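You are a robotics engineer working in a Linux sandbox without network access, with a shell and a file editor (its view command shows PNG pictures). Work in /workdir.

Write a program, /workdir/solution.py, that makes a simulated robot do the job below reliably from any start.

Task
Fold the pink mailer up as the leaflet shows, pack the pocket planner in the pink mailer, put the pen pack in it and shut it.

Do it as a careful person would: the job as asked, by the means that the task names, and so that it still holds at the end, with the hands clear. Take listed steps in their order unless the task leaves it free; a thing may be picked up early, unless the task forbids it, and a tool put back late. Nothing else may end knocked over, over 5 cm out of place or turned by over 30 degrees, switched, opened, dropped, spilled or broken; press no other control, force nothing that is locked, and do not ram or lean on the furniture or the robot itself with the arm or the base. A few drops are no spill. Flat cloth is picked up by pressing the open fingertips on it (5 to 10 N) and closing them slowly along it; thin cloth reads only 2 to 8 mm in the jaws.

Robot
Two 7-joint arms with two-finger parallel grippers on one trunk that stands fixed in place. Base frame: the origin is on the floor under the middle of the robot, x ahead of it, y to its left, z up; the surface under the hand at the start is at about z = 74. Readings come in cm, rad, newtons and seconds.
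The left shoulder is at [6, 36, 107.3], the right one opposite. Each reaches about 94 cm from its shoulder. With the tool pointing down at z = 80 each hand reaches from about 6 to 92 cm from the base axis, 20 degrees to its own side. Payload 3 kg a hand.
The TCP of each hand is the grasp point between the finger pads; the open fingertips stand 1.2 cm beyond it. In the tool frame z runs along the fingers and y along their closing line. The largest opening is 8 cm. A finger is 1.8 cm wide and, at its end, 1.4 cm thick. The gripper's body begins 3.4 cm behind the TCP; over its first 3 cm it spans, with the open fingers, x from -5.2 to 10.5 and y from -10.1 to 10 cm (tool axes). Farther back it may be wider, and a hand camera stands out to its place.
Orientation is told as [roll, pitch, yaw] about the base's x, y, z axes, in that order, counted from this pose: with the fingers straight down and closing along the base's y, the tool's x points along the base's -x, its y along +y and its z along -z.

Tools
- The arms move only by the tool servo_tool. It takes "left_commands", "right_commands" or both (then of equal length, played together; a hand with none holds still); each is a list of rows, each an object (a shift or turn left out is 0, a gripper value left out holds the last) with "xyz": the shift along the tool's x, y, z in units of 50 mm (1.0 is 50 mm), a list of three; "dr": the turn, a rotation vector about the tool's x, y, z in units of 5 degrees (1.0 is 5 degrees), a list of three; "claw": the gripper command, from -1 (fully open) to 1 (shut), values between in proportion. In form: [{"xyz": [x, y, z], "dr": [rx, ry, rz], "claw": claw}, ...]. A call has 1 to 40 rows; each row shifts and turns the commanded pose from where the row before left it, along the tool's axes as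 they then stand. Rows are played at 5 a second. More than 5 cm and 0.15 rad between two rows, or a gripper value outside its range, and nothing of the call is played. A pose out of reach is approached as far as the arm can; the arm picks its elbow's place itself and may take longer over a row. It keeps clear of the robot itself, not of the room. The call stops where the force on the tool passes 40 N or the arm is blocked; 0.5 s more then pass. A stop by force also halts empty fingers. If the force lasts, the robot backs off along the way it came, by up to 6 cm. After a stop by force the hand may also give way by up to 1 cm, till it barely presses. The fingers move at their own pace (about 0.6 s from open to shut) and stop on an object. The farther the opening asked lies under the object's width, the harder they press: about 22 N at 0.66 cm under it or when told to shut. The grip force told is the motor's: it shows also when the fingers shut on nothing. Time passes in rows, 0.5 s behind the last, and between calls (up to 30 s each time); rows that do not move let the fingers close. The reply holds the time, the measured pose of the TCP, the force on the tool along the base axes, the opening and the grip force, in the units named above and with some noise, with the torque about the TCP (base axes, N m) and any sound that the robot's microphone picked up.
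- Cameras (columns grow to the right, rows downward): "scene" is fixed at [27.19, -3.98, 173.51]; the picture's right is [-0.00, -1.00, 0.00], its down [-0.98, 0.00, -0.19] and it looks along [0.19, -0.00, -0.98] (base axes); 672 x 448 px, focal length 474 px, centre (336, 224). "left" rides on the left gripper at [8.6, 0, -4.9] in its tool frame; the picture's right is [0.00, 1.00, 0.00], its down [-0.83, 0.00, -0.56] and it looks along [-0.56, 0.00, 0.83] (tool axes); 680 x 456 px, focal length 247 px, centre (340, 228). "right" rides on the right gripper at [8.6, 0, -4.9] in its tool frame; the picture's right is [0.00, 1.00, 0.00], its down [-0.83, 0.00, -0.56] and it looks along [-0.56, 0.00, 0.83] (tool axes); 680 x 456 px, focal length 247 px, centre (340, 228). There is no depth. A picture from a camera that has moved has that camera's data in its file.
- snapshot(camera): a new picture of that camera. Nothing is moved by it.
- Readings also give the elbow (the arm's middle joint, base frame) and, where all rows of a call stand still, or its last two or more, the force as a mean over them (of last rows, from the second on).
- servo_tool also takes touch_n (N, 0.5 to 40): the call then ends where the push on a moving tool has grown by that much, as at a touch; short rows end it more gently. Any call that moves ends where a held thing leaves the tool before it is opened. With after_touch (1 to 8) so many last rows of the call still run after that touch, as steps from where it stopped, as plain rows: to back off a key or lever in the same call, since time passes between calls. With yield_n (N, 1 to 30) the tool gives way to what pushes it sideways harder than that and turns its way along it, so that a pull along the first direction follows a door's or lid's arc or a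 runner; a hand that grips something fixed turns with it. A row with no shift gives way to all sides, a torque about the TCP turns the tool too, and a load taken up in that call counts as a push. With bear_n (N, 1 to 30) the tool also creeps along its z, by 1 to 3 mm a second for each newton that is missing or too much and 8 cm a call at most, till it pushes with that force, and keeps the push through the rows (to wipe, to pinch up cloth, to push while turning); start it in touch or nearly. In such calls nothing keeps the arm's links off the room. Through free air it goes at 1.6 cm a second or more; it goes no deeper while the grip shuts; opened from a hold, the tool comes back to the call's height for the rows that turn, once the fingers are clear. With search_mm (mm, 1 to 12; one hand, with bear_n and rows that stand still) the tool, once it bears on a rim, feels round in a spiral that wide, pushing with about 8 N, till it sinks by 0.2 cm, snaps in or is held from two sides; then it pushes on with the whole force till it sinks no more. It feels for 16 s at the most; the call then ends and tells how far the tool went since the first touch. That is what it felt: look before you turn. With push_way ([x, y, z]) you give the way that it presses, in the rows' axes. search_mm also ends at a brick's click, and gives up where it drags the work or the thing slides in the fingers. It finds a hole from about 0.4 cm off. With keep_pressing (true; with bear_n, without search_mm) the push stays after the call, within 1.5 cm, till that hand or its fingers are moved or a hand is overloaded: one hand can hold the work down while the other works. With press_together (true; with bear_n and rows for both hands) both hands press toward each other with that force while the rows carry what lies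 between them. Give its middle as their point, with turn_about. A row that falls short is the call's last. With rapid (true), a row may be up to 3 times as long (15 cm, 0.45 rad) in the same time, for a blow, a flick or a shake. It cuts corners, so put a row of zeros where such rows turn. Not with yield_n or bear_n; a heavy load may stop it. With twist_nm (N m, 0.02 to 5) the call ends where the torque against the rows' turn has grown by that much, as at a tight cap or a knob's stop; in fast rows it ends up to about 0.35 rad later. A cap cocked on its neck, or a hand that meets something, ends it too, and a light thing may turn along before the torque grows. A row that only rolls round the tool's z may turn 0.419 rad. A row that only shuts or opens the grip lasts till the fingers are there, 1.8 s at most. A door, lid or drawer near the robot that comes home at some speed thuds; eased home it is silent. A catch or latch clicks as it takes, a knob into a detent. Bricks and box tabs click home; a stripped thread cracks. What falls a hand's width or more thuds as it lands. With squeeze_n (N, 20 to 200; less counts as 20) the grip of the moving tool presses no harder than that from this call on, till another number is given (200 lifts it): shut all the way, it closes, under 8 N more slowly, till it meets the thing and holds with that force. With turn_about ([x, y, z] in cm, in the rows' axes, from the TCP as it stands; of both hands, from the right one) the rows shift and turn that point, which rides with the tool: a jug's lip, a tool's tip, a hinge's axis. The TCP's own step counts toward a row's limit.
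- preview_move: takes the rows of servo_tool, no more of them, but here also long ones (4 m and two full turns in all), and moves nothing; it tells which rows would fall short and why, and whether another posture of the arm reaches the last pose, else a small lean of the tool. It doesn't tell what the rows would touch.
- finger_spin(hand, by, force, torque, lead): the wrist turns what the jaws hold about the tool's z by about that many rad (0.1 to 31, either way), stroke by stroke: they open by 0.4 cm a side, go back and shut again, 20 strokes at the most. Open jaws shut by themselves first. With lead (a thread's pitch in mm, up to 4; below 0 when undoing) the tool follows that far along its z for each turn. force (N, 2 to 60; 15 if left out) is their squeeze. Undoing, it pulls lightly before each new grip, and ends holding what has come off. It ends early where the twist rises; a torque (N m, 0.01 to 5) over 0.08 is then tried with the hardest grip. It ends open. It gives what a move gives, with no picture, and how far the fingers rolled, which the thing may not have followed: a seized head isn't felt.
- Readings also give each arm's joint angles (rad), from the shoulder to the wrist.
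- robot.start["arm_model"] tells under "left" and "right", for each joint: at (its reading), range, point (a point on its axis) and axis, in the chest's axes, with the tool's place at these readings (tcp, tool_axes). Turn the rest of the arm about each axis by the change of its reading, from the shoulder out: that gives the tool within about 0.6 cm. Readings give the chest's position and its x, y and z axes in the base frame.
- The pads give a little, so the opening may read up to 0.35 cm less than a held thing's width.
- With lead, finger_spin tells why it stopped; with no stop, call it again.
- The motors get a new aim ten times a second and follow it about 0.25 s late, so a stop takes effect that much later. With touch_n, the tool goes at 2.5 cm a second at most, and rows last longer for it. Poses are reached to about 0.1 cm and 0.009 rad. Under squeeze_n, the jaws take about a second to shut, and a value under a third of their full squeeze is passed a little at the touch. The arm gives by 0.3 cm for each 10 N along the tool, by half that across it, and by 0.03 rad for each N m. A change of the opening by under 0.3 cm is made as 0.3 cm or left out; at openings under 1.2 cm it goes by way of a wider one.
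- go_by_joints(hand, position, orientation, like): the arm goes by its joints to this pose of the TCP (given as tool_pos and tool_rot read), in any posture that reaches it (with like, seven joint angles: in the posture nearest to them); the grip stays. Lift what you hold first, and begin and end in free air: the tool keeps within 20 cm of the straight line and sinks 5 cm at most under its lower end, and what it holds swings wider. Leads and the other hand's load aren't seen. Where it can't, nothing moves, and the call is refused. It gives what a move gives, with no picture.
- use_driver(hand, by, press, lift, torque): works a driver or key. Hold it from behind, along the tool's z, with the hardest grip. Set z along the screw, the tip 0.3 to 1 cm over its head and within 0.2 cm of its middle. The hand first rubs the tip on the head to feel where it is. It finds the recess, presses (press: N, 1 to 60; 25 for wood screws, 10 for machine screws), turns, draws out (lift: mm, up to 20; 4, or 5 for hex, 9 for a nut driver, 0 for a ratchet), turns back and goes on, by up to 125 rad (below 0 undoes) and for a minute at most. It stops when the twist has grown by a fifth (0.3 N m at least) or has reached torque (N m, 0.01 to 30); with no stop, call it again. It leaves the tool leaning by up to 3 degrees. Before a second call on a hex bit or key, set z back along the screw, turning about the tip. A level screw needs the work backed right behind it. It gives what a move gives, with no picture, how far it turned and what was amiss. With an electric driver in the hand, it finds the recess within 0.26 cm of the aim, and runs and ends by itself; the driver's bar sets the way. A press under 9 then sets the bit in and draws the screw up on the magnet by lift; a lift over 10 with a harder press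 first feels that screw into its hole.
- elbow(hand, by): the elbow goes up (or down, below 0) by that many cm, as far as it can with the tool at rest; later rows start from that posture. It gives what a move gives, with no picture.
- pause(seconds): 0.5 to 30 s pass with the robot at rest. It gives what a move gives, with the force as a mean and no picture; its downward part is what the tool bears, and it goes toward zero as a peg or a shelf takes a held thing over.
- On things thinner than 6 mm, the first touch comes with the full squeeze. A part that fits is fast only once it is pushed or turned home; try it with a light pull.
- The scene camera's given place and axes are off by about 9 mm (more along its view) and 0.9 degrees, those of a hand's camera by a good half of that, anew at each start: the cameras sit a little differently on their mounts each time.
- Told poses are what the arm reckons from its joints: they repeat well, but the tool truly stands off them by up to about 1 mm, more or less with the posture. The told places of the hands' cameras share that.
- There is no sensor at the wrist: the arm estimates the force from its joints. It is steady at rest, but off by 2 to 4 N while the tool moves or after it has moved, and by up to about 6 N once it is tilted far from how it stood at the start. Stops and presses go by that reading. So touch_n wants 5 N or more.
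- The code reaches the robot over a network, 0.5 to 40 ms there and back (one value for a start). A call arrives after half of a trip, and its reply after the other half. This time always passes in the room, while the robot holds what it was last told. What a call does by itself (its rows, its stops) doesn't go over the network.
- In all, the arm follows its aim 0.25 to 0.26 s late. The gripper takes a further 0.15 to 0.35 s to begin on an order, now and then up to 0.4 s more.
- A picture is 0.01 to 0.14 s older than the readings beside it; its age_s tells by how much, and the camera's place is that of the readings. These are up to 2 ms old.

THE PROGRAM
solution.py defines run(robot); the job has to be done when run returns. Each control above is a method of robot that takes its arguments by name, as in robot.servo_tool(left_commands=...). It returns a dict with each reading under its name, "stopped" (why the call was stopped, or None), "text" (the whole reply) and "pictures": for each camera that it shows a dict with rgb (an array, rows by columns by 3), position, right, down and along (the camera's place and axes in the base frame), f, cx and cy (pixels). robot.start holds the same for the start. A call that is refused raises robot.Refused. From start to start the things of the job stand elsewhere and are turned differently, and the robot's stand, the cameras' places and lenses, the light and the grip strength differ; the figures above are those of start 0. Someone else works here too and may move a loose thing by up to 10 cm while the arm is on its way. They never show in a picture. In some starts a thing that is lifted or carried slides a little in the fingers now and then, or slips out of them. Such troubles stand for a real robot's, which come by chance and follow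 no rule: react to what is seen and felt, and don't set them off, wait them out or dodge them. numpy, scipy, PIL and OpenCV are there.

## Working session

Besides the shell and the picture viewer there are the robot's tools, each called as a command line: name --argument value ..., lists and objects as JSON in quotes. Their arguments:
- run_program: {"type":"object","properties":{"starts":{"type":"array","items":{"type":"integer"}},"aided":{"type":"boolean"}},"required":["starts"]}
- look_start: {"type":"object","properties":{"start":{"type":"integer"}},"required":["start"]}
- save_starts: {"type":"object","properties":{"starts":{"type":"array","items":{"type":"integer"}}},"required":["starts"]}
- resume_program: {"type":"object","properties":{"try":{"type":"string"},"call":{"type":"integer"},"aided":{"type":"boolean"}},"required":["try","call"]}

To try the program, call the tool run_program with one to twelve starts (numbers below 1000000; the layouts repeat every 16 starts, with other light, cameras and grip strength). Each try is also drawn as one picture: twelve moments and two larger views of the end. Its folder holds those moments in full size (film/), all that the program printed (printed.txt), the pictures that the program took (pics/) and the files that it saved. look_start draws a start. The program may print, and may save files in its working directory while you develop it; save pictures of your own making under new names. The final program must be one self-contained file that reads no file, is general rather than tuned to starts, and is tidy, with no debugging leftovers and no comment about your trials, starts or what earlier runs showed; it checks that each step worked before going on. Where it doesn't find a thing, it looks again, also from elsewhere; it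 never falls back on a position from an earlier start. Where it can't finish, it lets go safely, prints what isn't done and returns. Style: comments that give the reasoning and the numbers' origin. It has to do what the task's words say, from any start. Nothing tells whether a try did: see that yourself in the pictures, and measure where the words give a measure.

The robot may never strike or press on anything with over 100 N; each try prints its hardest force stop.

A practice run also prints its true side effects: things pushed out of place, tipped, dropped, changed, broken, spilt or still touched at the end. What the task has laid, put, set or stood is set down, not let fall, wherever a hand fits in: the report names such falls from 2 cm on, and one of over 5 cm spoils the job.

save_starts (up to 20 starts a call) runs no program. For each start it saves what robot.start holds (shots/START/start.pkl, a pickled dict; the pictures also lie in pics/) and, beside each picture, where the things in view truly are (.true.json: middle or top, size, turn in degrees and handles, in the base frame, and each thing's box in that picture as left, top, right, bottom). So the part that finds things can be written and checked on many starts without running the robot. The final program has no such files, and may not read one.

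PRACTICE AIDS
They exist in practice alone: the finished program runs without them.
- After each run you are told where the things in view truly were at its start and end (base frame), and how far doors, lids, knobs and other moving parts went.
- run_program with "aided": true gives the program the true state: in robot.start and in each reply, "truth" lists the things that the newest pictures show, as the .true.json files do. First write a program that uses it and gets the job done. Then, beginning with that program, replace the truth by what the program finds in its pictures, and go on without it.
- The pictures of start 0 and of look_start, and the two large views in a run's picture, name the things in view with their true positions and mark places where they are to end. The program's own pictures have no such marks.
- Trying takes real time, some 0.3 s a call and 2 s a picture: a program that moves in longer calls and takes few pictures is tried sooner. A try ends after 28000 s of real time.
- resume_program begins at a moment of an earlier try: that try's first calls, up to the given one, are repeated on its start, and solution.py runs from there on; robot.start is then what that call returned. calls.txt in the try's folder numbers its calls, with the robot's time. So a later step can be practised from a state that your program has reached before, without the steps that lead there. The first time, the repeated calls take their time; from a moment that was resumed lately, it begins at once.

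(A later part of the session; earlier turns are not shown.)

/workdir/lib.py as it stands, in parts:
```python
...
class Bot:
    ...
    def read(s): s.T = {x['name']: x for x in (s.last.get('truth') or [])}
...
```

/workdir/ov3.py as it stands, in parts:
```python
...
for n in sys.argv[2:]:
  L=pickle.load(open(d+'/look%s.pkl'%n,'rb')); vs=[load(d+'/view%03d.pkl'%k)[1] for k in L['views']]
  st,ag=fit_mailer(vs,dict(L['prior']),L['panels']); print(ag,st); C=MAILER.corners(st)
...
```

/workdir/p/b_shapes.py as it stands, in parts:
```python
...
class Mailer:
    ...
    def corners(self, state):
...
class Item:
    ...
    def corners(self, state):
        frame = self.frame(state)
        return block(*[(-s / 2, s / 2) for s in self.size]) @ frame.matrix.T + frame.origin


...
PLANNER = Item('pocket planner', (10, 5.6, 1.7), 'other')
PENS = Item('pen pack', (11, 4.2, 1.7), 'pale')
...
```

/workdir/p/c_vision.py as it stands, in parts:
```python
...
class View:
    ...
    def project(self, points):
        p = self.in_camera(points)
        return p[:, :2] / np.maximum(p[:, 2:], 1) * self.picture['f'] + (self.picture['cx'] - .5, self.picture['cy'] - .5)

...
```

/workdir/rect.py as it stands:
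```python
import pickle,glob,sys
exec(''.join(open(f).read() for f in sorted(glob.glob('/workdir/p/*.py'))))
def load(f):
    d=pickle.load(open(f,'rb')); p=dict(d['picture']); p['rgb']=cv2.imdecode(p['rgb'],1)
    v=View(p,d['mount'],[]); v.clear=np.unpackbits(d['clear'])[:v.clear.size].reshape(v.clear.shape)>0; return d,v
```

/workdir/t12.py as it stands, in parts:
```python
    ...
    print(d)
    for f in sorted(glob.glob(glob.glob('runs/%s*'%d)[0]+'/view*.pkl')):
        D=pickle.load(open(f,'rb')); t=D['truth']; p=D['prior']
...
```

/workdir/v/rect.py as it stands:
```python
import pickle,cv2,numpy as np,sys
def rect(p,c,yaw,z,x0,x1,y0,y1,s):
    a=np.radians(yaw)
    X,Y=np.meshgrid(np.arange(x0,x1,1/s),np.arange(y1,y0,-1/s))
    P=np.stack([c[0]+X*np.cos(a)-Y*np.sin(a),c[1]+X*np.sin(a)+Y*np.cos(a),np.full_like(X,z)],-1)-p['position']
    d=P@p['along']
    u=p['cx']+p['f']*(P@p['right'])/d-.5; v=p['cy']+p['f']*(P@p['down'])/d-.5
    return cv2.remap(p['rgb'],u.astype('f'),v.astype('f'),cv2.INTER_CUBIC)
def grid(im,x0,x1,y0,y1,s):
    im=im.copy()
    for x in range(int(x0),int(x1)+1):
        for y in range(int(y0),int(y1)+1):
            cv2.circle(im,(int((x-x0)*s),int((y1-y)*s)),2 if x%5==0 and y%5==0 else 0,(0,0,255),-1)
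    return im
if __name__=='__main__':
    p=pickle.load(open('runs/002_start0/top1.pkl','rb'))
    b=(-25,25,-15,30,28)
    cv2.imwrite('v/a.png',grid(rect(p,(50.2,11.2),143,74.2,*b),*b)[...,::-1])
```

```bash
cd /workdir; for d in $(ls -d runs/* | tail -1); do echo $d; cat $d/trace.txt | cut -c1-200; done
```

```text
runs/101_start98
resumed /workdir/runs/097_start98/bot342.pkl 13
   #348 L[17.1 -0.0 16.0] F[2 1 -1] g6.16 R[-18.1 -4.6 27.5] F[-1 1 1] g7.96 M[-0.1 -0.2 0.1] 0 t0 W+=87 W-=86 T+=89 T-=89 O+=90 I+=90 O-=90 I-=91 F=90 B=90
   #349 L[8.2 -0.0 10.0] F[2 -2 1] g6.16 R[-18.1 -4.6 27.5] F[-1 1 1] g7.96 M[-0.1 -0.2 0.1] 0 t0 
   #350 L[8.2 -0.0 7.8] F[4 -2 1] g6.16 R[-18.1 -4.6 27.5] F[-1 1 1] g7.96 M[-0.1 -0.2 0.1] 0 t0 
   #351 L[8.1 0.0 7.0] F[3 -2 12] g6.16 R[-18.1 -4.6 27.5] F[-1 1 1] g7.96 M[-0.1 -0.2 0.1] 0 t0 
   #352 L[8.1 -0.0 7.0] F[4 -2 18] g6.16 R[-18.1 -4.5 27.5] F[-1 1 1] g7.96 M[-0.1 -0.2 0.1] 0 t0 
   #353 L[8.1 0.0 7.0] F[3 -2 21] g6.16 R[-18.1 -4.5 27.5] F[-1 1 1] g7.96 M[-0.1 -0.2 0.2] 0 t0 
   #354 L[8.1 0.0 7.0] F[4 -2 21] g6.16 R[-18.1 -4.5 27.5] F[-1 1 1] g7.96 M[-0.1 -0.2 0.2] 0 t0 
   #355 L[8.0 0.0 7.0] F[4 -2 25] g6.16 R[-18.1 -4.5 27.5] F[-1 1 1] g7.96 M[-0.1 -0.2 0.1] 0 t0 
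   #357 L[8.0 0.0 7.0] F[3 -1 24] g6.16 R[-1.5 4.6 26.8] F[-0 1 0] g3.98 M[-0.1 -0.2 0.1] 0 t0 
   #358 L[8.0 0.0 7.0] F[3 0 22] g6.16 R[-1.5 5.0 18.7] F[-0 1 1] g3.98 M[-0.1 -0.2 0.1] 0 t0 
   #359 L[8.0 0.0 7.0] F[4 0 23] g6.16 R[-1.5 5.0 18.8] F[-0 0 1] g0.27 M[-0.1 -0.2 0.1] 0 t0 
   #360 L[8.0 0.0 7.0] F[3 -1 23] g6.16 R[-1.5 15.0 8.1] F[2 1 4] g0.27 M[-0.1 -0.1 0.1] -1 t0 T=117 L=-88
   #362 L[8.0 0.0 7.0] F[2 -0 22] g6.16 R[-1.5 13.0 14.6] F[1 2 1] g0.27 M[-0.1 -0.2 0.2] 0 t0 T=68 L=-51
   #363 L[8.0 0.0 7.0] F[2 -0 23] g6.16 R[-1.5 13.0 14.7] F[1 1 1] g2.96 M[-0.1 -0.2 0.1] 0 t0 
   #364 L[8.0 0.0 7.0] F[2 -0 23] g6.16 R[-1.5 10.6 23.3] F[-0 2 0] g2.96 M[-0.1 -0.2 0.1] 0 t0 
   #365 L[17.2 0.0 16.0] F[3 -1 1] g6.16 R[-1.5 10.6 23.3] F[-0 1 0] g2.96 M[-0.1 -0.2 0.1] 0 t0 
   #367 L[18.1 -4.6 27.5] F[-1 0 1] g7.96 R[-1.5 10.6 23.3] F[1 1 0] g2.96 M[-0.1 -0.2 0.1] 0 t0 
   #369 L[18.1 -4.6 27.5] F[0 1 0] g7.96 R[-18.1 -4.6 27.5] F[1 1 2] g8.00 M[-0.1 -0.2 0.1] 0 t0 
folding the tuck #343-371 b+=90
  item 377 pocket planner None
  item 380 pocket planner [ 0.1  0.4 -0. ] -0
  item 383 pocket planner [ 0.   0.5 -0. ] -0
   #384 L[18.1 -4.6 27.5] F[1 1 -0] g7.96 R[-31.4 10.8 6.3] F[0 1 1] g8.00 M[-0.1 -0.2 0.1] 0 t0 f+=90 I [-28.7   8.9   1.2] -32 t0 hand [-1.7 -0.2  7.1]
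  item 385 pocket planner [ 0.9  1.8 -0. ] -0
   #386 L[18.1 -4.6 27.5] F[0 -1 -1] g7.96 R[-30.1 10.0 6.2] F[-0 0 1] g8.00 M[-0.1 -0.2 0.1] 0 t0  I [-28.7   8.9   1.2] -32 t0 hand [-0.3 -0.2  6.5]
  item 387 pocket planner [ 0.   0.5 -0. ] -0
   #388 L[18.1 -4.6 27.5] F[0 -1 -1] g7.96 R[-31.3 10.8 6.3] F[1 -0 1] g8.00 M[-0.1 -0.2 0.1] 0 t0  I [-28.7   8.9   1.2] -32 t0 hand [-1.7 -0.3  7. ]
  item 389 pocket planner [ 0.8  1.8 -0. ] -0
   #390 L[18.1 -4.6 27.5] F[-0 -0 -1] g7.96 R[-30.2 10.1 6.2] F[-0 1 1] g8.00 M[-0.1 -0.2 0.1] 0 t0  I [-28.7   8.9   1.2] -32 t0 hand [-0.4 -0.2  6.6]
   #391 L[18.1 -4.6 27.5] F[2 -0 0] g7.96 R[-30.2 10.0 3.7] F[1 1 2] g8.00 M[-0.1 -0.2 0.1] 0 t0  I [-28.7   8.9   1.2] -32 t0 hand [-1.1 -0.2  4.2]
   #392 L[18.1 -4.6 27.5] F[1 -0 0] g7.96 R[-30.1 10.1 1.3] F[0 1 2] g8.00 M[-0.1 -0.2 0.1] 0 t0  I [-28.7   8.9   1.2] -32 t0 hand [-1.7 -0.3  1.8]
   #393 L[18.1 -4.6 27.5] F[1 -0 0] g7.96 R[-30.1 10.1 1.3] F[0 1 2] g5.54 M[-0.1 -0.2 0.1] 0 t0  I [-28.5   9.    1.2] -33 t0 hand [-1.8 -0.1  1.9]
   #394 L[18.1 -4.6 27.5] F[1 -0 -0] g7.96 R[-22.6 -4.5 13.2] F[-0 2 0] g5.54 M[-0.1 -0.2 0.1] 0 t0  I [-20.9  -4.6  12.6] -1 t18 hand [-1.8 -0.   1.8]
  held 397 droop 36.0 x 0.0 z 0.0 err [ 1.2  0.1 -2.2]
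   #398 L[18.3 -4.6 27.5] F[2 -0 0] g7.96 R[-22.4 -4.7 17.0] F[-0 0 0] g5.54 M[0.1 -0.2 0.1] 0 t0 b-=90 I [-20.6  -4.7  16.4] -1 t18 hand [-1.8 -0.   1.9]
   #399 L[18.2 -4.6 27.5] F[2 -0 -0] g7.96 R[-30.0 9.9 16.2] F[1 -0 1] g5.54 M[0.1 -0.2 0.1] 0 t0  I [-28.4   8.8  16.2] -33 t0 hand [-1.8 -0.   1.8]
  held 400 droop -20.0 x 0.0 z 0.0 err [1.7 0.  1.3]
   #401 L[18.3 -4.6 27.5] F[1 -0 0] g7.96 R[-29.9 9.9 3.3] F[1 -1 0] g5.54 M[0.1 -0.2 0.1] 0 t0  I [-28.3   8.9   3.2] -33 t0 hand [-1.8 -0.   1.8]
   #402 L[18.3 -4.6 27.5] F[1 -1 -0] g7.96 R[-29.9 10.0 1.4] F[1 1 -0] g5.54 M[0.1 -0.2 0.1] 0 t0  I [-28.3   8.8   1.4] -33 t0 hand [-1.9 -0.1  1.8]
packing the pocket planner #372-402 
   pocket planner [-28.31   8.83   1.4 ] -33 t0 pen pack [-33.94   0.59   1.2 ] -37 t0
Trouble while packing the pocket planner: the pocket planner has slid in the fingers.
```

```bash
cd /workdir && cat > ov4.py <<'E'
"""ov4.py RUN n n: views with the 'other' mask and the true items"""
exec(open('rect.py').read())
d=glob.glob('runs/%s*'%sys.argv[1])[0]; ims=[]
for n in sys.argv[2:]:
    D,v=load(d+'/view%03d.pkl'%int(n)); im=v.picture['rgb'].copy()
    cv2.drawContours(im,cv2.findContours(((v.shares['other']>.5)&v.clear).astype(np.uint8),cv2.RETR_LIST,1)[0],-1,(255,0,0),1)
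    cv2.drawContours(im,cv2.findContours((~v.clear).astype(np.uint8),cv2.RETR_LIST,1)[0],-1,(255,255,0),1)
    for it in (PLANNER,PENS):
        t=D['T'].get(it.name)
        if t:
            P=v.project(it.corners(dict(zip('xyz',t['centre']),yaw=t['yaw'])))
            for f in it.faces: cv2.polylines(im,[P[f].astype(np.int32)],True,(0,0,255),1)
    cv2.putText(im,n,(5,20),0,.7,(255,255,0),2); ims.append(im)
while len(ims)%2: ims.append(0*ims[0])
cv2.imwrite('v/a.png',np.vstack([np.hstack(ims[i:i+2]) for i in range(0,len(ims),2)])[...,::-1])
E
python ov4.py 101_start98 377 383 385 397
```

```text
(no output)
```

View /workdir/v/a.png

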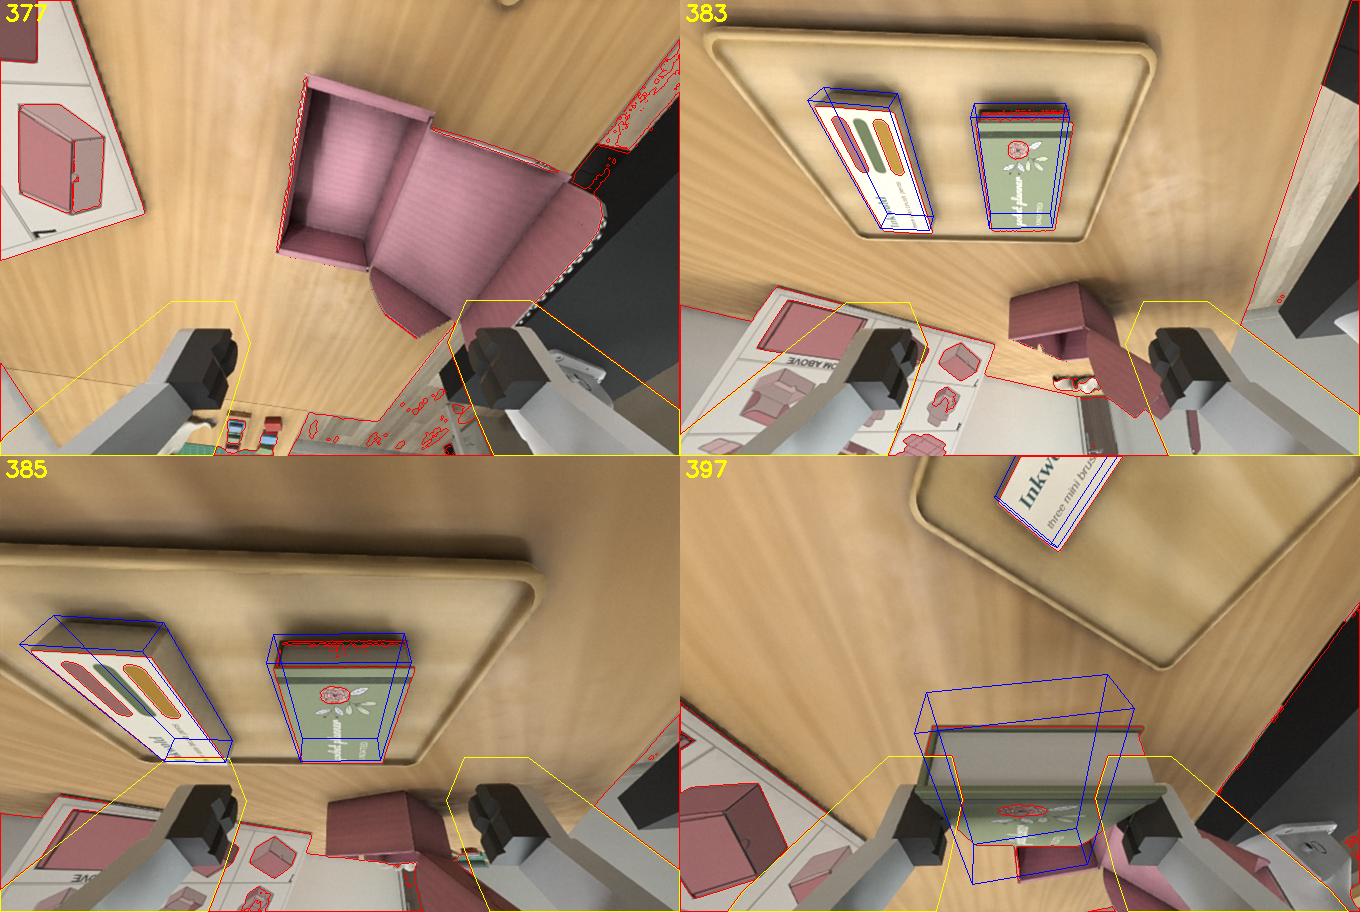

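```bash
cd /workdir; ls; wc -l p/*; cat p/a_base.py p/b_shapes.py p/c_vision.py
```

```text
c1.py
c2.py
c3.py
cb.py
cb2.py
cb3.py
cb4.py
cl.py
dev.py
e1.py
e10.py
e11.py
e12.py
e13.py
e14.py
e15.py
e16.py
e17.py
e18.py
e19.py
e2.py
e20.py
e21.py
e22.py
e23.py
e24.py
e25.py
e26.py
e27.py
e28.py
e29.py
e3.py
e30.py
e31.py
e32.py
e33.py
e34.py
e4.py
e5.py
e6.py
e7.py
e8.py
e9.py
ed.py
ev.py
ev2.py
ev3.py
f_walls_old.py
fit2.py
fit3.py
fit4.py
fitmeet.py
g1.py
g2.py
g3.py
g4.py
g5.py
g6.py
g7.py
gh.py
kin.py
last.sh
lib.py
lib0.py
lib1.py
lib2.py
meet2.pkl
mk.py
mysim.py
o1.py
o2.py
o3.py
o4.py
o5.py
o6.py
ov.py
ov2.py
ov3.py
ov4.py
p
p_091
pics
rect.py
runs
s1.pkl
s1.py
s2.pkl
s3.pkl
shots
solution.py
st1.py
st2.py
st3.py
st4.py
start0
t1.py
t10.py
t11.py
t12.py
t13.py
t2.py
t3.py
t4.py
t5.py
t6.py
t7.py
t8.py
t9.py
t9b.py
tile.py
v
vis.py
x1.py
x2.py
x3.py
x4.py
x4g.py
   99 p/a_base.py
  110 p/b_shapes.py
  228 p/c_vision.py
  163 p/d_arms.py
  129 p/e_worker.py
  399 p/f_walls.py
  298 p/g_lid.py
   42 p/h_run.py
 1468 total
import cv2
import numpy as np
from scipy import ndimage
from scipy.optimize import least_squares
from scipy.spatial.transform import Rotation

# ---------------------------------------------------------------- geometry
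# Lengths are in cm and angles in degrees unless a name says otherwise.

TABLE = 74.0                    # height of the work top
HANDS = ('left', 'right')
DOWN = np.diag([-1., 1., -1.])  # the tool's axes where its orientation reads zero
TIP = 1.23                      # the fingertips stand this far beyond the TCP


class Trouble(Exception):
    """A step has not worked."""


def V(*values):
    return np.array(values, float)


def sin(angle):
    return np.sin(np.radians(angle))


def cos(angle):
    return np.cos(np.radians(angle))


def turned(vector):
    """Rotation matrix of a rotation vector in degrees."""
    return cv2.Rodrigues(np.radians(V(*vector)))[0]


def Rx(angle):
    return turned((angle, 0, 0))


def Ry(angle):
    return turned((0, angle, 0))


def Rz(angle):
    return turned((0, 0, angle))


def wrap(angle):
    return (angle + 180) % 360 - 180


def azimuth(vector):
    return np.degrees(np.arctan2(vector[1], vector[0]))


def span(first, last, step):
    """From first to last in equal steps no longer than step."""
    return np.linspace(first, last, int(np.ceil(abs(last - first) / step - 1e-9)) + 1)


def blend(keys, step):
    """Values along the polyline through keys (the first left out), none changing by more than step."""
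    keys = np.array(keys, float)
    return [a + (b - a) * t for a, b in zip(keys, keys[1:]) for t in span(0, 1, step / max(step, np.abs(b - a).max()))[1:]]


def axes(heading, lean=0, toward=None):
    """Tool axes: fingers down and camera toward heading, then leant by lean, by default to the camera's side."""
    toward = heading if toward is None else toward
    return Rz(toward) @ Ry(lean) @ Rz(heading - toward - 180) @ DOWN


class Frame:
    """Axes in which moves are planned. Mirrored, it turns a move for one side of the mailer into that for the other."""

    def __init__(self, origin, matrix):
        self.origin, self.matrix = V(*origin), matrix

    def point(self, local):
        return self.origin + self.matrix @ V(*local)

    def local(self, point):
        return self.matrix.T @ (V(*point) - self.origin)

    def child(self, origin=(0, 0, 0), matrix=np.eye(3)):
        return Frame(self.point(origin), self.matrix @ matrix)

    def side(self, sign):
        return self.child(matrix=np.diag([sign, 1., 1.]))

    def __call__(self, place, tool, gap=None, spot=(0, 0, 0)):
        """Waypoint (TCP, axes, opening) that puts spot (tool axes, from between the fingertips) at place."""
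        tcp = self.point(V(*place) - tool @ (V(*spot) + V(0, 0, TIP)))
        return tcp, self.matrix @ tool @ np.diag([1, np.sign(np.linalg.det(self.matrix)), 1]), gap


def on_table(x, y, yaw=0):
    return Frame((x, y, TABLE), Rz(yaw))


# ---------------------------------------------------------------- shapes
# The mailer's frame has its origin under the middle of the floor, x along the length and y toward the lid. Its sides
# are named +1 and -1 after their x. The die line is measured from top views of the flat blank. Every crease lies in the
# middle of the board, and its angle counts from flat toward the inside of the box.

BOARD = .29
HALF = BOARD / 2
END, SIDE = 5.4, 8.82           # creases round the floor: front and back wall at y = -/+ END, side walls at x = -/+ SIDE
EAR_X, WING_X = 8.48, 7.67      # creases of the ears and of the lid's wings
WALL, ROLL, LID = 5.9, .67, 10.48   # height of back and side walls, width of a side wall's top, depth of the lid
RIM = HALF + WALL               # height of the lid's hinge


def die_line():
    """Panels as name: (parent, point of the crease, its axis, outline on the flat blank), parents first."""
    def whole(half):
        return half + [(-x, y) for x, y in half[::-1]]

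    panels = {
        'floor': (None, None, None, whole([(SIDE, -END), (SIDE, END)])),
        'front': ('floor', (0, -END), (-1, 0), whole([(0.1, -9.95), (.85, -10.3), (1.2, -11.15), (EAR_X, -11.15), (EAR_X, -END)])),
        'back': ('floor', (0, END), (1, 0), whole([(EAR_X, END), (EAR_X, 11.3)])),
        'lid': ('back', (0, 11.3), (1, 0), whole([(WING_X, 11.3), (WING_X, 21.78)])),
        'tuck': ('lid', (0, 21.78), (1, 0), whole([(7.25, 21.78), (7.25, 24.9), (7, 26), (6.2, 26.8), (5.1, 27.08)]))}
    ear = [(EAR_X, 5.65), (13.02, 5.65), (13.42, 6.05), (13.42, 9.37), (11.02, 10.8), (EAR_X, 10.97)]
    wing = [(WING_X, 11.6), (8.8, 11.87), (9.7, 12.41), (10.6, 13.32), (12.68, 15.95), (12.68, 19.4), (WING_X, 21.13)]
    for s in (1, -1):
        for name, parent, outline in (
                ('front ear', 'front', [(x, -y) for x, y in ear[::-1]]), ('back ear', 'back', ear), ('wing', 'lid', wing),
                ('outer', 'floor', [(SIDE, -5.49), (14.72, -5.49), (14.72, 5.49), (SIDE, 5.49)]),
                ('top', ('outer', s), [(14.72, -5.03), (15.39, -5.03), (15.39, 5.03), (14.72, 5.03)]),
                ('inner', ('top', s), [(15.39, -5.03), (21.07, -4.77), (21.07, 4.77), (15.39, 5.03)])):
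            panels[name, s] = parent, (s * outline[0][0], 0), (0, -s), [(s * x, y) for x, y in outline[::s]]
    return panels


class Mailer:
    """The mailer as pink faces. Its state holds x, y, yaw and the angle of each panel that isn't flat."""
    colour = 'pink'
    panels = die_line()

    def __init__(self):
        # Two faces a panel, each anticlockwise from outside. The cut edges show white fluting, so they are kept apart:
        # rims has those of the panels whose angle can't always be told from the outline.
        self.flat, self.faces, self.rims, count = {}, [], {}, 0
        for name, (_, point, axis, outline) in self.panels.items():
            self.flat[name] = V(*[(x, y, HALF) for x, y in outline], *[(x, y, -HALF) for x, y in outline[::-1]])
            upper, lower = count + np.arange(2 * len(outline)).reshape(2, -1)
            self.faces += [upper, lower]
            count += 2 * len(outline)
            if name in ('front', 'tuck') or name[0] in ('front ear', 'back ear', 'wing'):
                free = np.abs((V(*outline) - point) @ (axis[1], -axis[0])) > .1
                self.rims[name] = [[upper[i], upper[i - 1], lower[-i], lower[-i - 1]] for i in range(len(outline))
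                                   if free[i] and free[i - 1] or name != 'front' and (free[i] or free[i - 1])]

    def corners(self, state):
        poses = {'floor': (Rz(state['yaw']), V(state['x'], state['y'], TABLE + HALF))}
        for name, (parent, point, axis, _) in self.panels.items():
            if parent:
                (matrix, shift), fold = poses[parent], turned(V(*axis, 0) * state.get(name, 0))
                poses[name] = matrix @ fold, shift + matrix @ (V(*point, 0) - fold @ V(*point, 0))
        return np.vstack([self.flat[name] @ matrix.T + shift for name, (matrix, shift) in poses.items()])


MAILER = Mailer()


def block(xs, ys, zs):
    return V(*[(x, y, z) for x in xs for y in ys for z in zs])


class Item:
    """A thing to pack, as a block. Its state holds x, y, z of the middle and yaw."""
    rims = {}
    faces = [np.array(f) for f in ((0, 1, 3, 2), (4, 6, 7, 5), (0, 4, 5, 1), (2, 3, 7, 6), (0, 2, 6, 4), (1, 5, 7, 3))]

    def __init__(self, name, size, colour):
        self.name, self.size, self.colour = name, V(*size), colour

    def frame(self, state):
        return Frame((state['x'], state['y'], state['z']), Rz(state['yaw']))

    def corners(self, state):
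        frame = self.frame(state)
        return block(*[(-s / 2, s / 2) for s in self.size]) @ frame.matrix.T + frame.origin


class Held(Item):
    """An item that is meant to be at a frame, gripped at a spot. Its state holds its droop about that spot and its slide x, z."""

    def __init__(self, item, meant, spot):
        super().__init__(item.name, item.size, 'other')
        self.meant, self.spot = meant, spot

    def frame(self, state):
        return self.meant.child(self.spot, Ry(state['droop'])).child(V(state.get('x', 0), 0, state.get('z', 0)) - self.spot)


PLANNER = Item('pocket planner', (10, 5.6, 1.7), 'other')
PENS = Item('pen pack', (11, 4.2, 1.7), 'pale')


def hand_blocks(gap):
    """Blocks round fingers, body, camera and wrist in tool axes, a little larger than they are."""
    fingers = [np.vstack([block((-1.2, 1.2), (s * (gap / 2 - .3), s * (gap / 2 + 1.7)), (TIP + .3, -.7)),
                          block((-1.4, 1.4), (s * gap / 2, s * (gap / 2 + 3)), (-1.9, -3.6))]) for s in (1, -1)]
    return fingers, [block((-2.5, 2.5), (-10.6, 10.6), (-3.1, -10)), block((-5.6, 11.8), (-2.2, 2.2), (-4, -10.5)),
                     block((-5.5, 5.5), (-5.5, 5.5), (-10, -24))]


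# ---------------------------------------------------------------- seeing

PLACE = 'x', 'y', 'yaw'


class View:
    """A picture of a hand's camera, sorted by colour, with the parts that the hands hide."""

    def __init__(self, picture, mount, blocks):
        self.picture, self.mount = picture, mount
        # Log ratios of red and blue to green hardly change with shade. The table, most of every picture, gives the
        # white balance: it is set to (.21, -.36), where pink lies at (.28, .05), grey at (.04, -.05) and green below u = 0.
        logs = np.log(cv2.GaussianBlur(picture['rgb'].astype(np.float32), (0, 0), .7) + 6)
        u, v = logs[..., 0] - logs[..., 1], logs[..., 2] - logs[..., 1]
        clipped = logs[..., 0] > np.log(250)
        table = (u > .1) & (v < -.25) & ~clipped
        if table.sum() > 5000:
            u, v = u - np.median(u[table]) + .21, v - np.median(v[table]) - .36
        u += 2.5 * clipped * np.maximum(v, 0)   # overexposed pink loses its red first, but stays bluer than white
        pink = np.clip(.5 + np.minimum((u - .16) / .16, (v + .3 * u + .08) / .3), 0, 1)
        wood = np.clip(.5 + np.minimum((u - .07) / .16, (-.23 - v) / .16), 0, 1)
        other, green = np.clip(1 - pink - wood, 0, 1), (u < -.03) & (v < -.08)
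        self.shares = {'pink': pink, 'other': other, 'green': green, 'pale': other * ~green}
        self.redness, hidden = u, np.zeros(u.shape, np.uint8)
        for corners in blocks:
            if (self.in_camera(corners)[:, 2] > 1).all():
                cv2.fillConvexPoly(hidden, cv2.convexHull(self.project(corners).astype(np.int32)), 1)
        self.clear = hidden == 0

    def camera(self):
        """Place and axes (columns: right, down, along) as told, corrected by the mount's turn and shift."""
        told = V(*[self.picture[key] for key in ('right', 'down', 'along')]).T
        return self.picture['position'] + told @ self.mount[3:], told @ turned(self.mount[:3])

    def in_camera(self, points):
        place, matrix = self.camera()
        return (points - place) @ matrix

    def project(self, points):
        p = self.in_camera(points)
        return p[:, :2] / np.maximum(p[:, 2:], 1) * self.picture['f'] + (self.picture['cx'] - .5, self.picture['cy'] - .5)

    def lift(self, pixels, height):
        """The points at this height that the pixels show."""
        place, matrix = self.camera()
        rays = (np.array(pixels) - (self.picture['cx'] - .5, self.picture['cy'] - .5)) / self.picture['f']
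        rays = np.c_[rays, np.ones(len(rays))] @ matrix.T
        return place + rays * (height - place[2]) / np.minimum(rays[:, 2:], -.05)

    @staticmethod
    def sample(image, pixels):
        return ndimage.map_coordinates(image.astype(np.float32), [pixels[..., 1], pixels[..., 0]], order=1)

    def draw(self, shape, corners):
        """The shape's mask and the faces that look at the camera."""
        pixels = self.project(corners)
        mask, facing = np.zeros(self.clear.shape, np.uint8), []
        for face in shape.faces:
            if cv2.contourArea(pixels[face].astype(np.float32), True) < 0:
                cv2.fillPoly(mask, [np.round(pixels[face] * 8).astype(np.int32)], 1, shift=3)
                facing.append(face)
        return cv2.morphologyEx(mask, cv2.MORPH_CLOSE, np.ones((3, 3))) > 0, facing

    def crossings(self, corners, lines, offsets):
        """Points every four pixels on lines (pairs of weights of the corners), their normals, and pixels along those."""
        weights, normals = [np.zeros((0, len(corners)))], [np.zeros((0, 2))]
        for first, last in lines:
            along = np.diff(self.project(V(first, last) @ corners), axis=0)[0]
            length = max(1, np.hypot(*along))
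            t = np.arange(2, min(length, 900) - 2, 4)[:, None] / length
            weights.append(first + t * (last - first))
            normals.append(np.tile(V(-along[1], along[0]) / length, (len(t), 1)))
        weights, normals = np.vstack(weights), np.vstack(normals)
        pixels = self.project(weights @ corners)[:, None] + normals[:, None] * offsets[:, None]
        keep = self.sample(self.clear, pixels).min(1) > .99
        return weights[keep], normals[keep], pixels[keep]

    def edges(self, shape, corners, reach):
        """Points of the shape's outline, their normals, where the picture has the edge, and how many were looked for."""
        mask, facing = self.draw(shape, corners)
        unit = np.eye(len(corners))
        lines = [(unit[i], unit[j]) for face in facing for i, j in zip(face, np.roll(face, -1))]
        weights, normals, pixels = self.crossings(corners, lines, np.arange(-reach - 4, reach + 4) + .5)
        drawn = self.sample(mask, pixels[:, reach + 1:reach + 12])
        keep = (drawn[:, :2].min(1) > .5) & (drawn[:, -5:].max(1) < .5)
        # A panel seen edge on piles up many lines in one place, which is to count once.
        keep = np.flatnonzero(keep)[np.unique(pixels[keep, reach + 4] // 3, axis=0, return_index=True)[1]]
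        weights, normals, pixels = weights[keep], normals[keep], pixels[keep]
        # The edge is the nearest fall from four pixels of the colour to four without it. The colour's sum over those
        # eight places it to a part of a pixel.
        sums = np.cumsum(np.pad(self.sample(self.shares[shape.colour], pixels), ((0, 0), (1, 0))), 1)
        inside, outside = sums[:, 4:-4] - sums[:, :-8], sums[:, 8:] - sums[:, 4:-4]
        best = np.argmax(inside - outside - np.abs(np.arange(-reach, reach + 1)) / reach, 1)
        inside, outside = (part[np.arange(len(best)), best] for part in (inside, outside))
        found = inside - outside > 2
        targets = pixels[:, reach + 4] + normals * (best - reach - .5 + inside + outside - 4)[:, None]
        return weights[found], normals[found], targets[found], len(found)

    def stripes(self, rims, corners, reach):
        """Likewise for the cut edges that face the camera: they show as stripes that are less red than both their sides."""
        unit, at = np.eye(len(corners)), self.project(corners).astype(np.float32)
        lines = [((unit[a] + unit[d]) / 2, (unit[b] + unit[c]) / 2) for a, b, c, d in rims
                 if cv2.contourArea(at[[a, b, c, d]], True) < -.7 * np.hypot(*(at[a] - at[b]))]
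        weights, normals, pixels = self.crossings(corners, lines, np.arange(-reach - 3, reach + 3.1, .5))
        red = self.sample(self.redness, pixels)
        depth = np.minimum(red[:, :-12], red[:, 12:]) - red[:, 6:-6]
        found = depth.max(1) > .07
        return weights[found], normals[found], pixels[np.arange(len(red)), depth.argmax(1) + 6][found]


def fit(views, shape, state, free, reaches=(20, 10, 5, 4), mounts=()):
    """Moves the shape's outline and rims onto those in the views, by the free parts of the state and the given mounts.

    Returns the state and the share of the visible outline that lies within two pixels of an edge."""
    state = {key: 0 for key in free} | state
    first = V(*[state[key] for key in free], *np.ravel(mounts), 0)
    # Weak pulls keep what the views don't show where it was. The last unknown is how far blur has spread the colour.
    pull = V(*[.5 if key in ('x', 'y', 'z') else .1 for key in free], *[6] * (6 * len(mounts)), 2)
    play = V(*[8 if key in MAILER.panels else np.inf for key in free], *[np.inf] * (6 * len(mounts) + 1))
    rims = sum(shape.rims.values(), [])

    def gaps(corners, matches):
        return np.concatenate([((view.project(weights @ corners) - targets) * normals).sum(1)
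                               for view, (weights, normals, targets, *_) in zip(views, matches)])

    def misfit(values):
        state.update(zip(free, values))
        for mount, part in zip(mounts, values[len(free):-1].reshape(-1, 6)):
            mount[:] = part
        corners = shape.corners(state)
        return np.r_[gaps(corners, edges) + values[-1], gaps(corners, stripes), pull * (values - first)]

    values = first
    for reach in reaches:
        edges = [view.edges(shape, shape.corners(state), reach) for view in views]
        stripes = [view.stripes(rims * (reach < 6), shape.corners(state), 3) for view in views]
        values = least_squares(misfit, values, bounds=(first - play, first + play), max_nfev=12,
                               loss='soft_l1' if reach > 5 else 'cauchy', f_scale=max(.7, reach / 10)).x
        close = np.abs(misfit(values)[:sum(len(match[0]) for match in edges)]) < 2
    return state, close.sum() / max(40, sum(match[3] for match in edges))


def swing_panel(views, state, panel):
    """The angle of one panel at which the mailer covers most pink and least else, and its rim lies on most of a stripe."""
    def score(angle):
        corners = MAILER.corners(state | {panel: angle})
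        return sum(((2 * view.shares['pink'] - 1) * view.clear)[view.draw(MAILER, corners)[0]].sum()
                   + 60 * len(view.stripes(MAILER.rims.get(panel, []), corners, 1)[0]) for view in views) \
            - 2 * abs(angle - state.get(panel, 0))

    return max(np.arange(-88., 93, 4) if panel == 'lid' else np.arange(-20., 128, 4), key=score)


def fit_mailer(views, state, panels):
    state = fit(views, MAILER, state, PLACE, (20, 10, 5))[0]
    for panel in panels:
        state[panel] = swing_panel(views, state, panel)
    return fit(views, MAILER, state, (*PLACE, *panels), (10, 5, 4))


def largest_patch(mask):
    _, labels, stats, _ = cv2.connectedComponentsWithStats(cv2.morphologyEx(mask.astype(np.uint8), cv2.MORPH_CLOSE, np.ones((7, 7))))
    return labels == 1 + np.argmax(stats[1:, cv2.CC_STAT_AREA]) if len(stats) > 1 else mask


def overlap(view, shape, state, patch):
    """Intersection over union of the drawn shape and a patch of the picture."""
    mask = view.draw(shape, shape.corners(state))[0] & view.clear
    return (mask & patch).sum() / max(1, (mask | patch).sum())


def search(view, shape, state, patch, yaws):
    """The state in which the shape covers the patch best: at each yaw its centroid is moved onto the patch's."""
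    def centre(mask):
        moments = cv2.moments(mask.astype(np.uint8))
        return view.lift([V(moments['m10'], moments['m01']) / max(1, moments['m00'])], TABLE + 2)[0]

    goal, tries = centre(patch), []
    for yaw in yaws:
        trial = state | {'x': goal[0], 'y': goal[1], 'yaw': yaw}
        for _ in range(3):
            shift = goal - centre(view.draw(shape, shape.corners(trial))[0] & view.clear)
            trial = trial | {'x': trial['x'] + shift[0], 'y': trial['y'] + shift[1]}
        tries.append(trial)
    return max(tries, key=lambda trial: overlap(view, shape, trial, patch))


def fit_item(view, shape, state, free):
    """The item's state, if it fits the view. Its print is blanked out first, since that would make edges."""
    drawn = view.draw(shape, shape.corners(state))[0]
    colour = view.shares[shape.colour]
    colour[ndimage.binary_erosion(drawn, iterations=3) & ndimage.binary_fill_holes(ndimage.binary_closing(colour > .5, iterations=3))] = 1
    state, agreement = fit([view], shape, state, free, (8, 5, 4))
    return state if agreement > .55 else None


def spot_item(view, item, ground):
    """The state of an item that lies flat at this height, if the view has a patch of its size and colour."""
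    other = cv2.morphologyEx(((view.shares[item.colour] > .5) & view.clear).astype(np.uint8), cv2.MORPH_OPEN, np.ones((3, 3)))
    found = []
    for outline in cv2.findContours(other, cv2.RETR_EXTERNAL, cv2.CHAIN_APPROX_SIMPLE)[0]:
        if cv2.contourArea(outline) > 300:
            patch = cv2.fillConvexPoly(np.zeros_like(other), cv2.convexHull(outline), 1) > 0
            if (view.shares['green'][patch].mean() > .4) == (item is PLANNER):
                state = search(view, item, {'z': ground + item.size[2] / 2}, patch, range(0, 180, 15))
                found.append((overlap(view, item, state, patch), state))
    score, state = max(found, key=lambda entry: entry[0], default=(0, None))
    return fit_item(view, item, state, PLACE) if score > .65 else None


def spot_held(view, held):
    """How an item lies in the fingers: first the droop at which it covers most of its colour, then the fit."""
    def score(droop):
        return ((2 * view.shares['other'] - 1) * view.clear)[view.draw(held, held.corners({'droop': droop}))[0]].sum()

    droop = max(range(-20, 91, 4), key=score)
    state = {'droop': droop, 'x': 0, 'z': 0}
    return fit_item(view, held, state, list(state)) or state


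def free_depth(view):
    """How far from the robot the table is bare before the leaflet, over the width that the work takes."""
    xs, ys = np.meshgrid(np.arange(55, 100, .5), np.arange(-5, 40.))
    pixels = view.project(np.stack([xs.ravel(), ys.ravel(), np.full(xs.size, TABLE)], 1))
    taken = (view.sample(view.shares['other'] * view.clear, pixels) > .5).reshape(xs.shape)
    return xs[ndimage.binary_opening(taken, np.ones((3, 3)))].min(initial=100)
```

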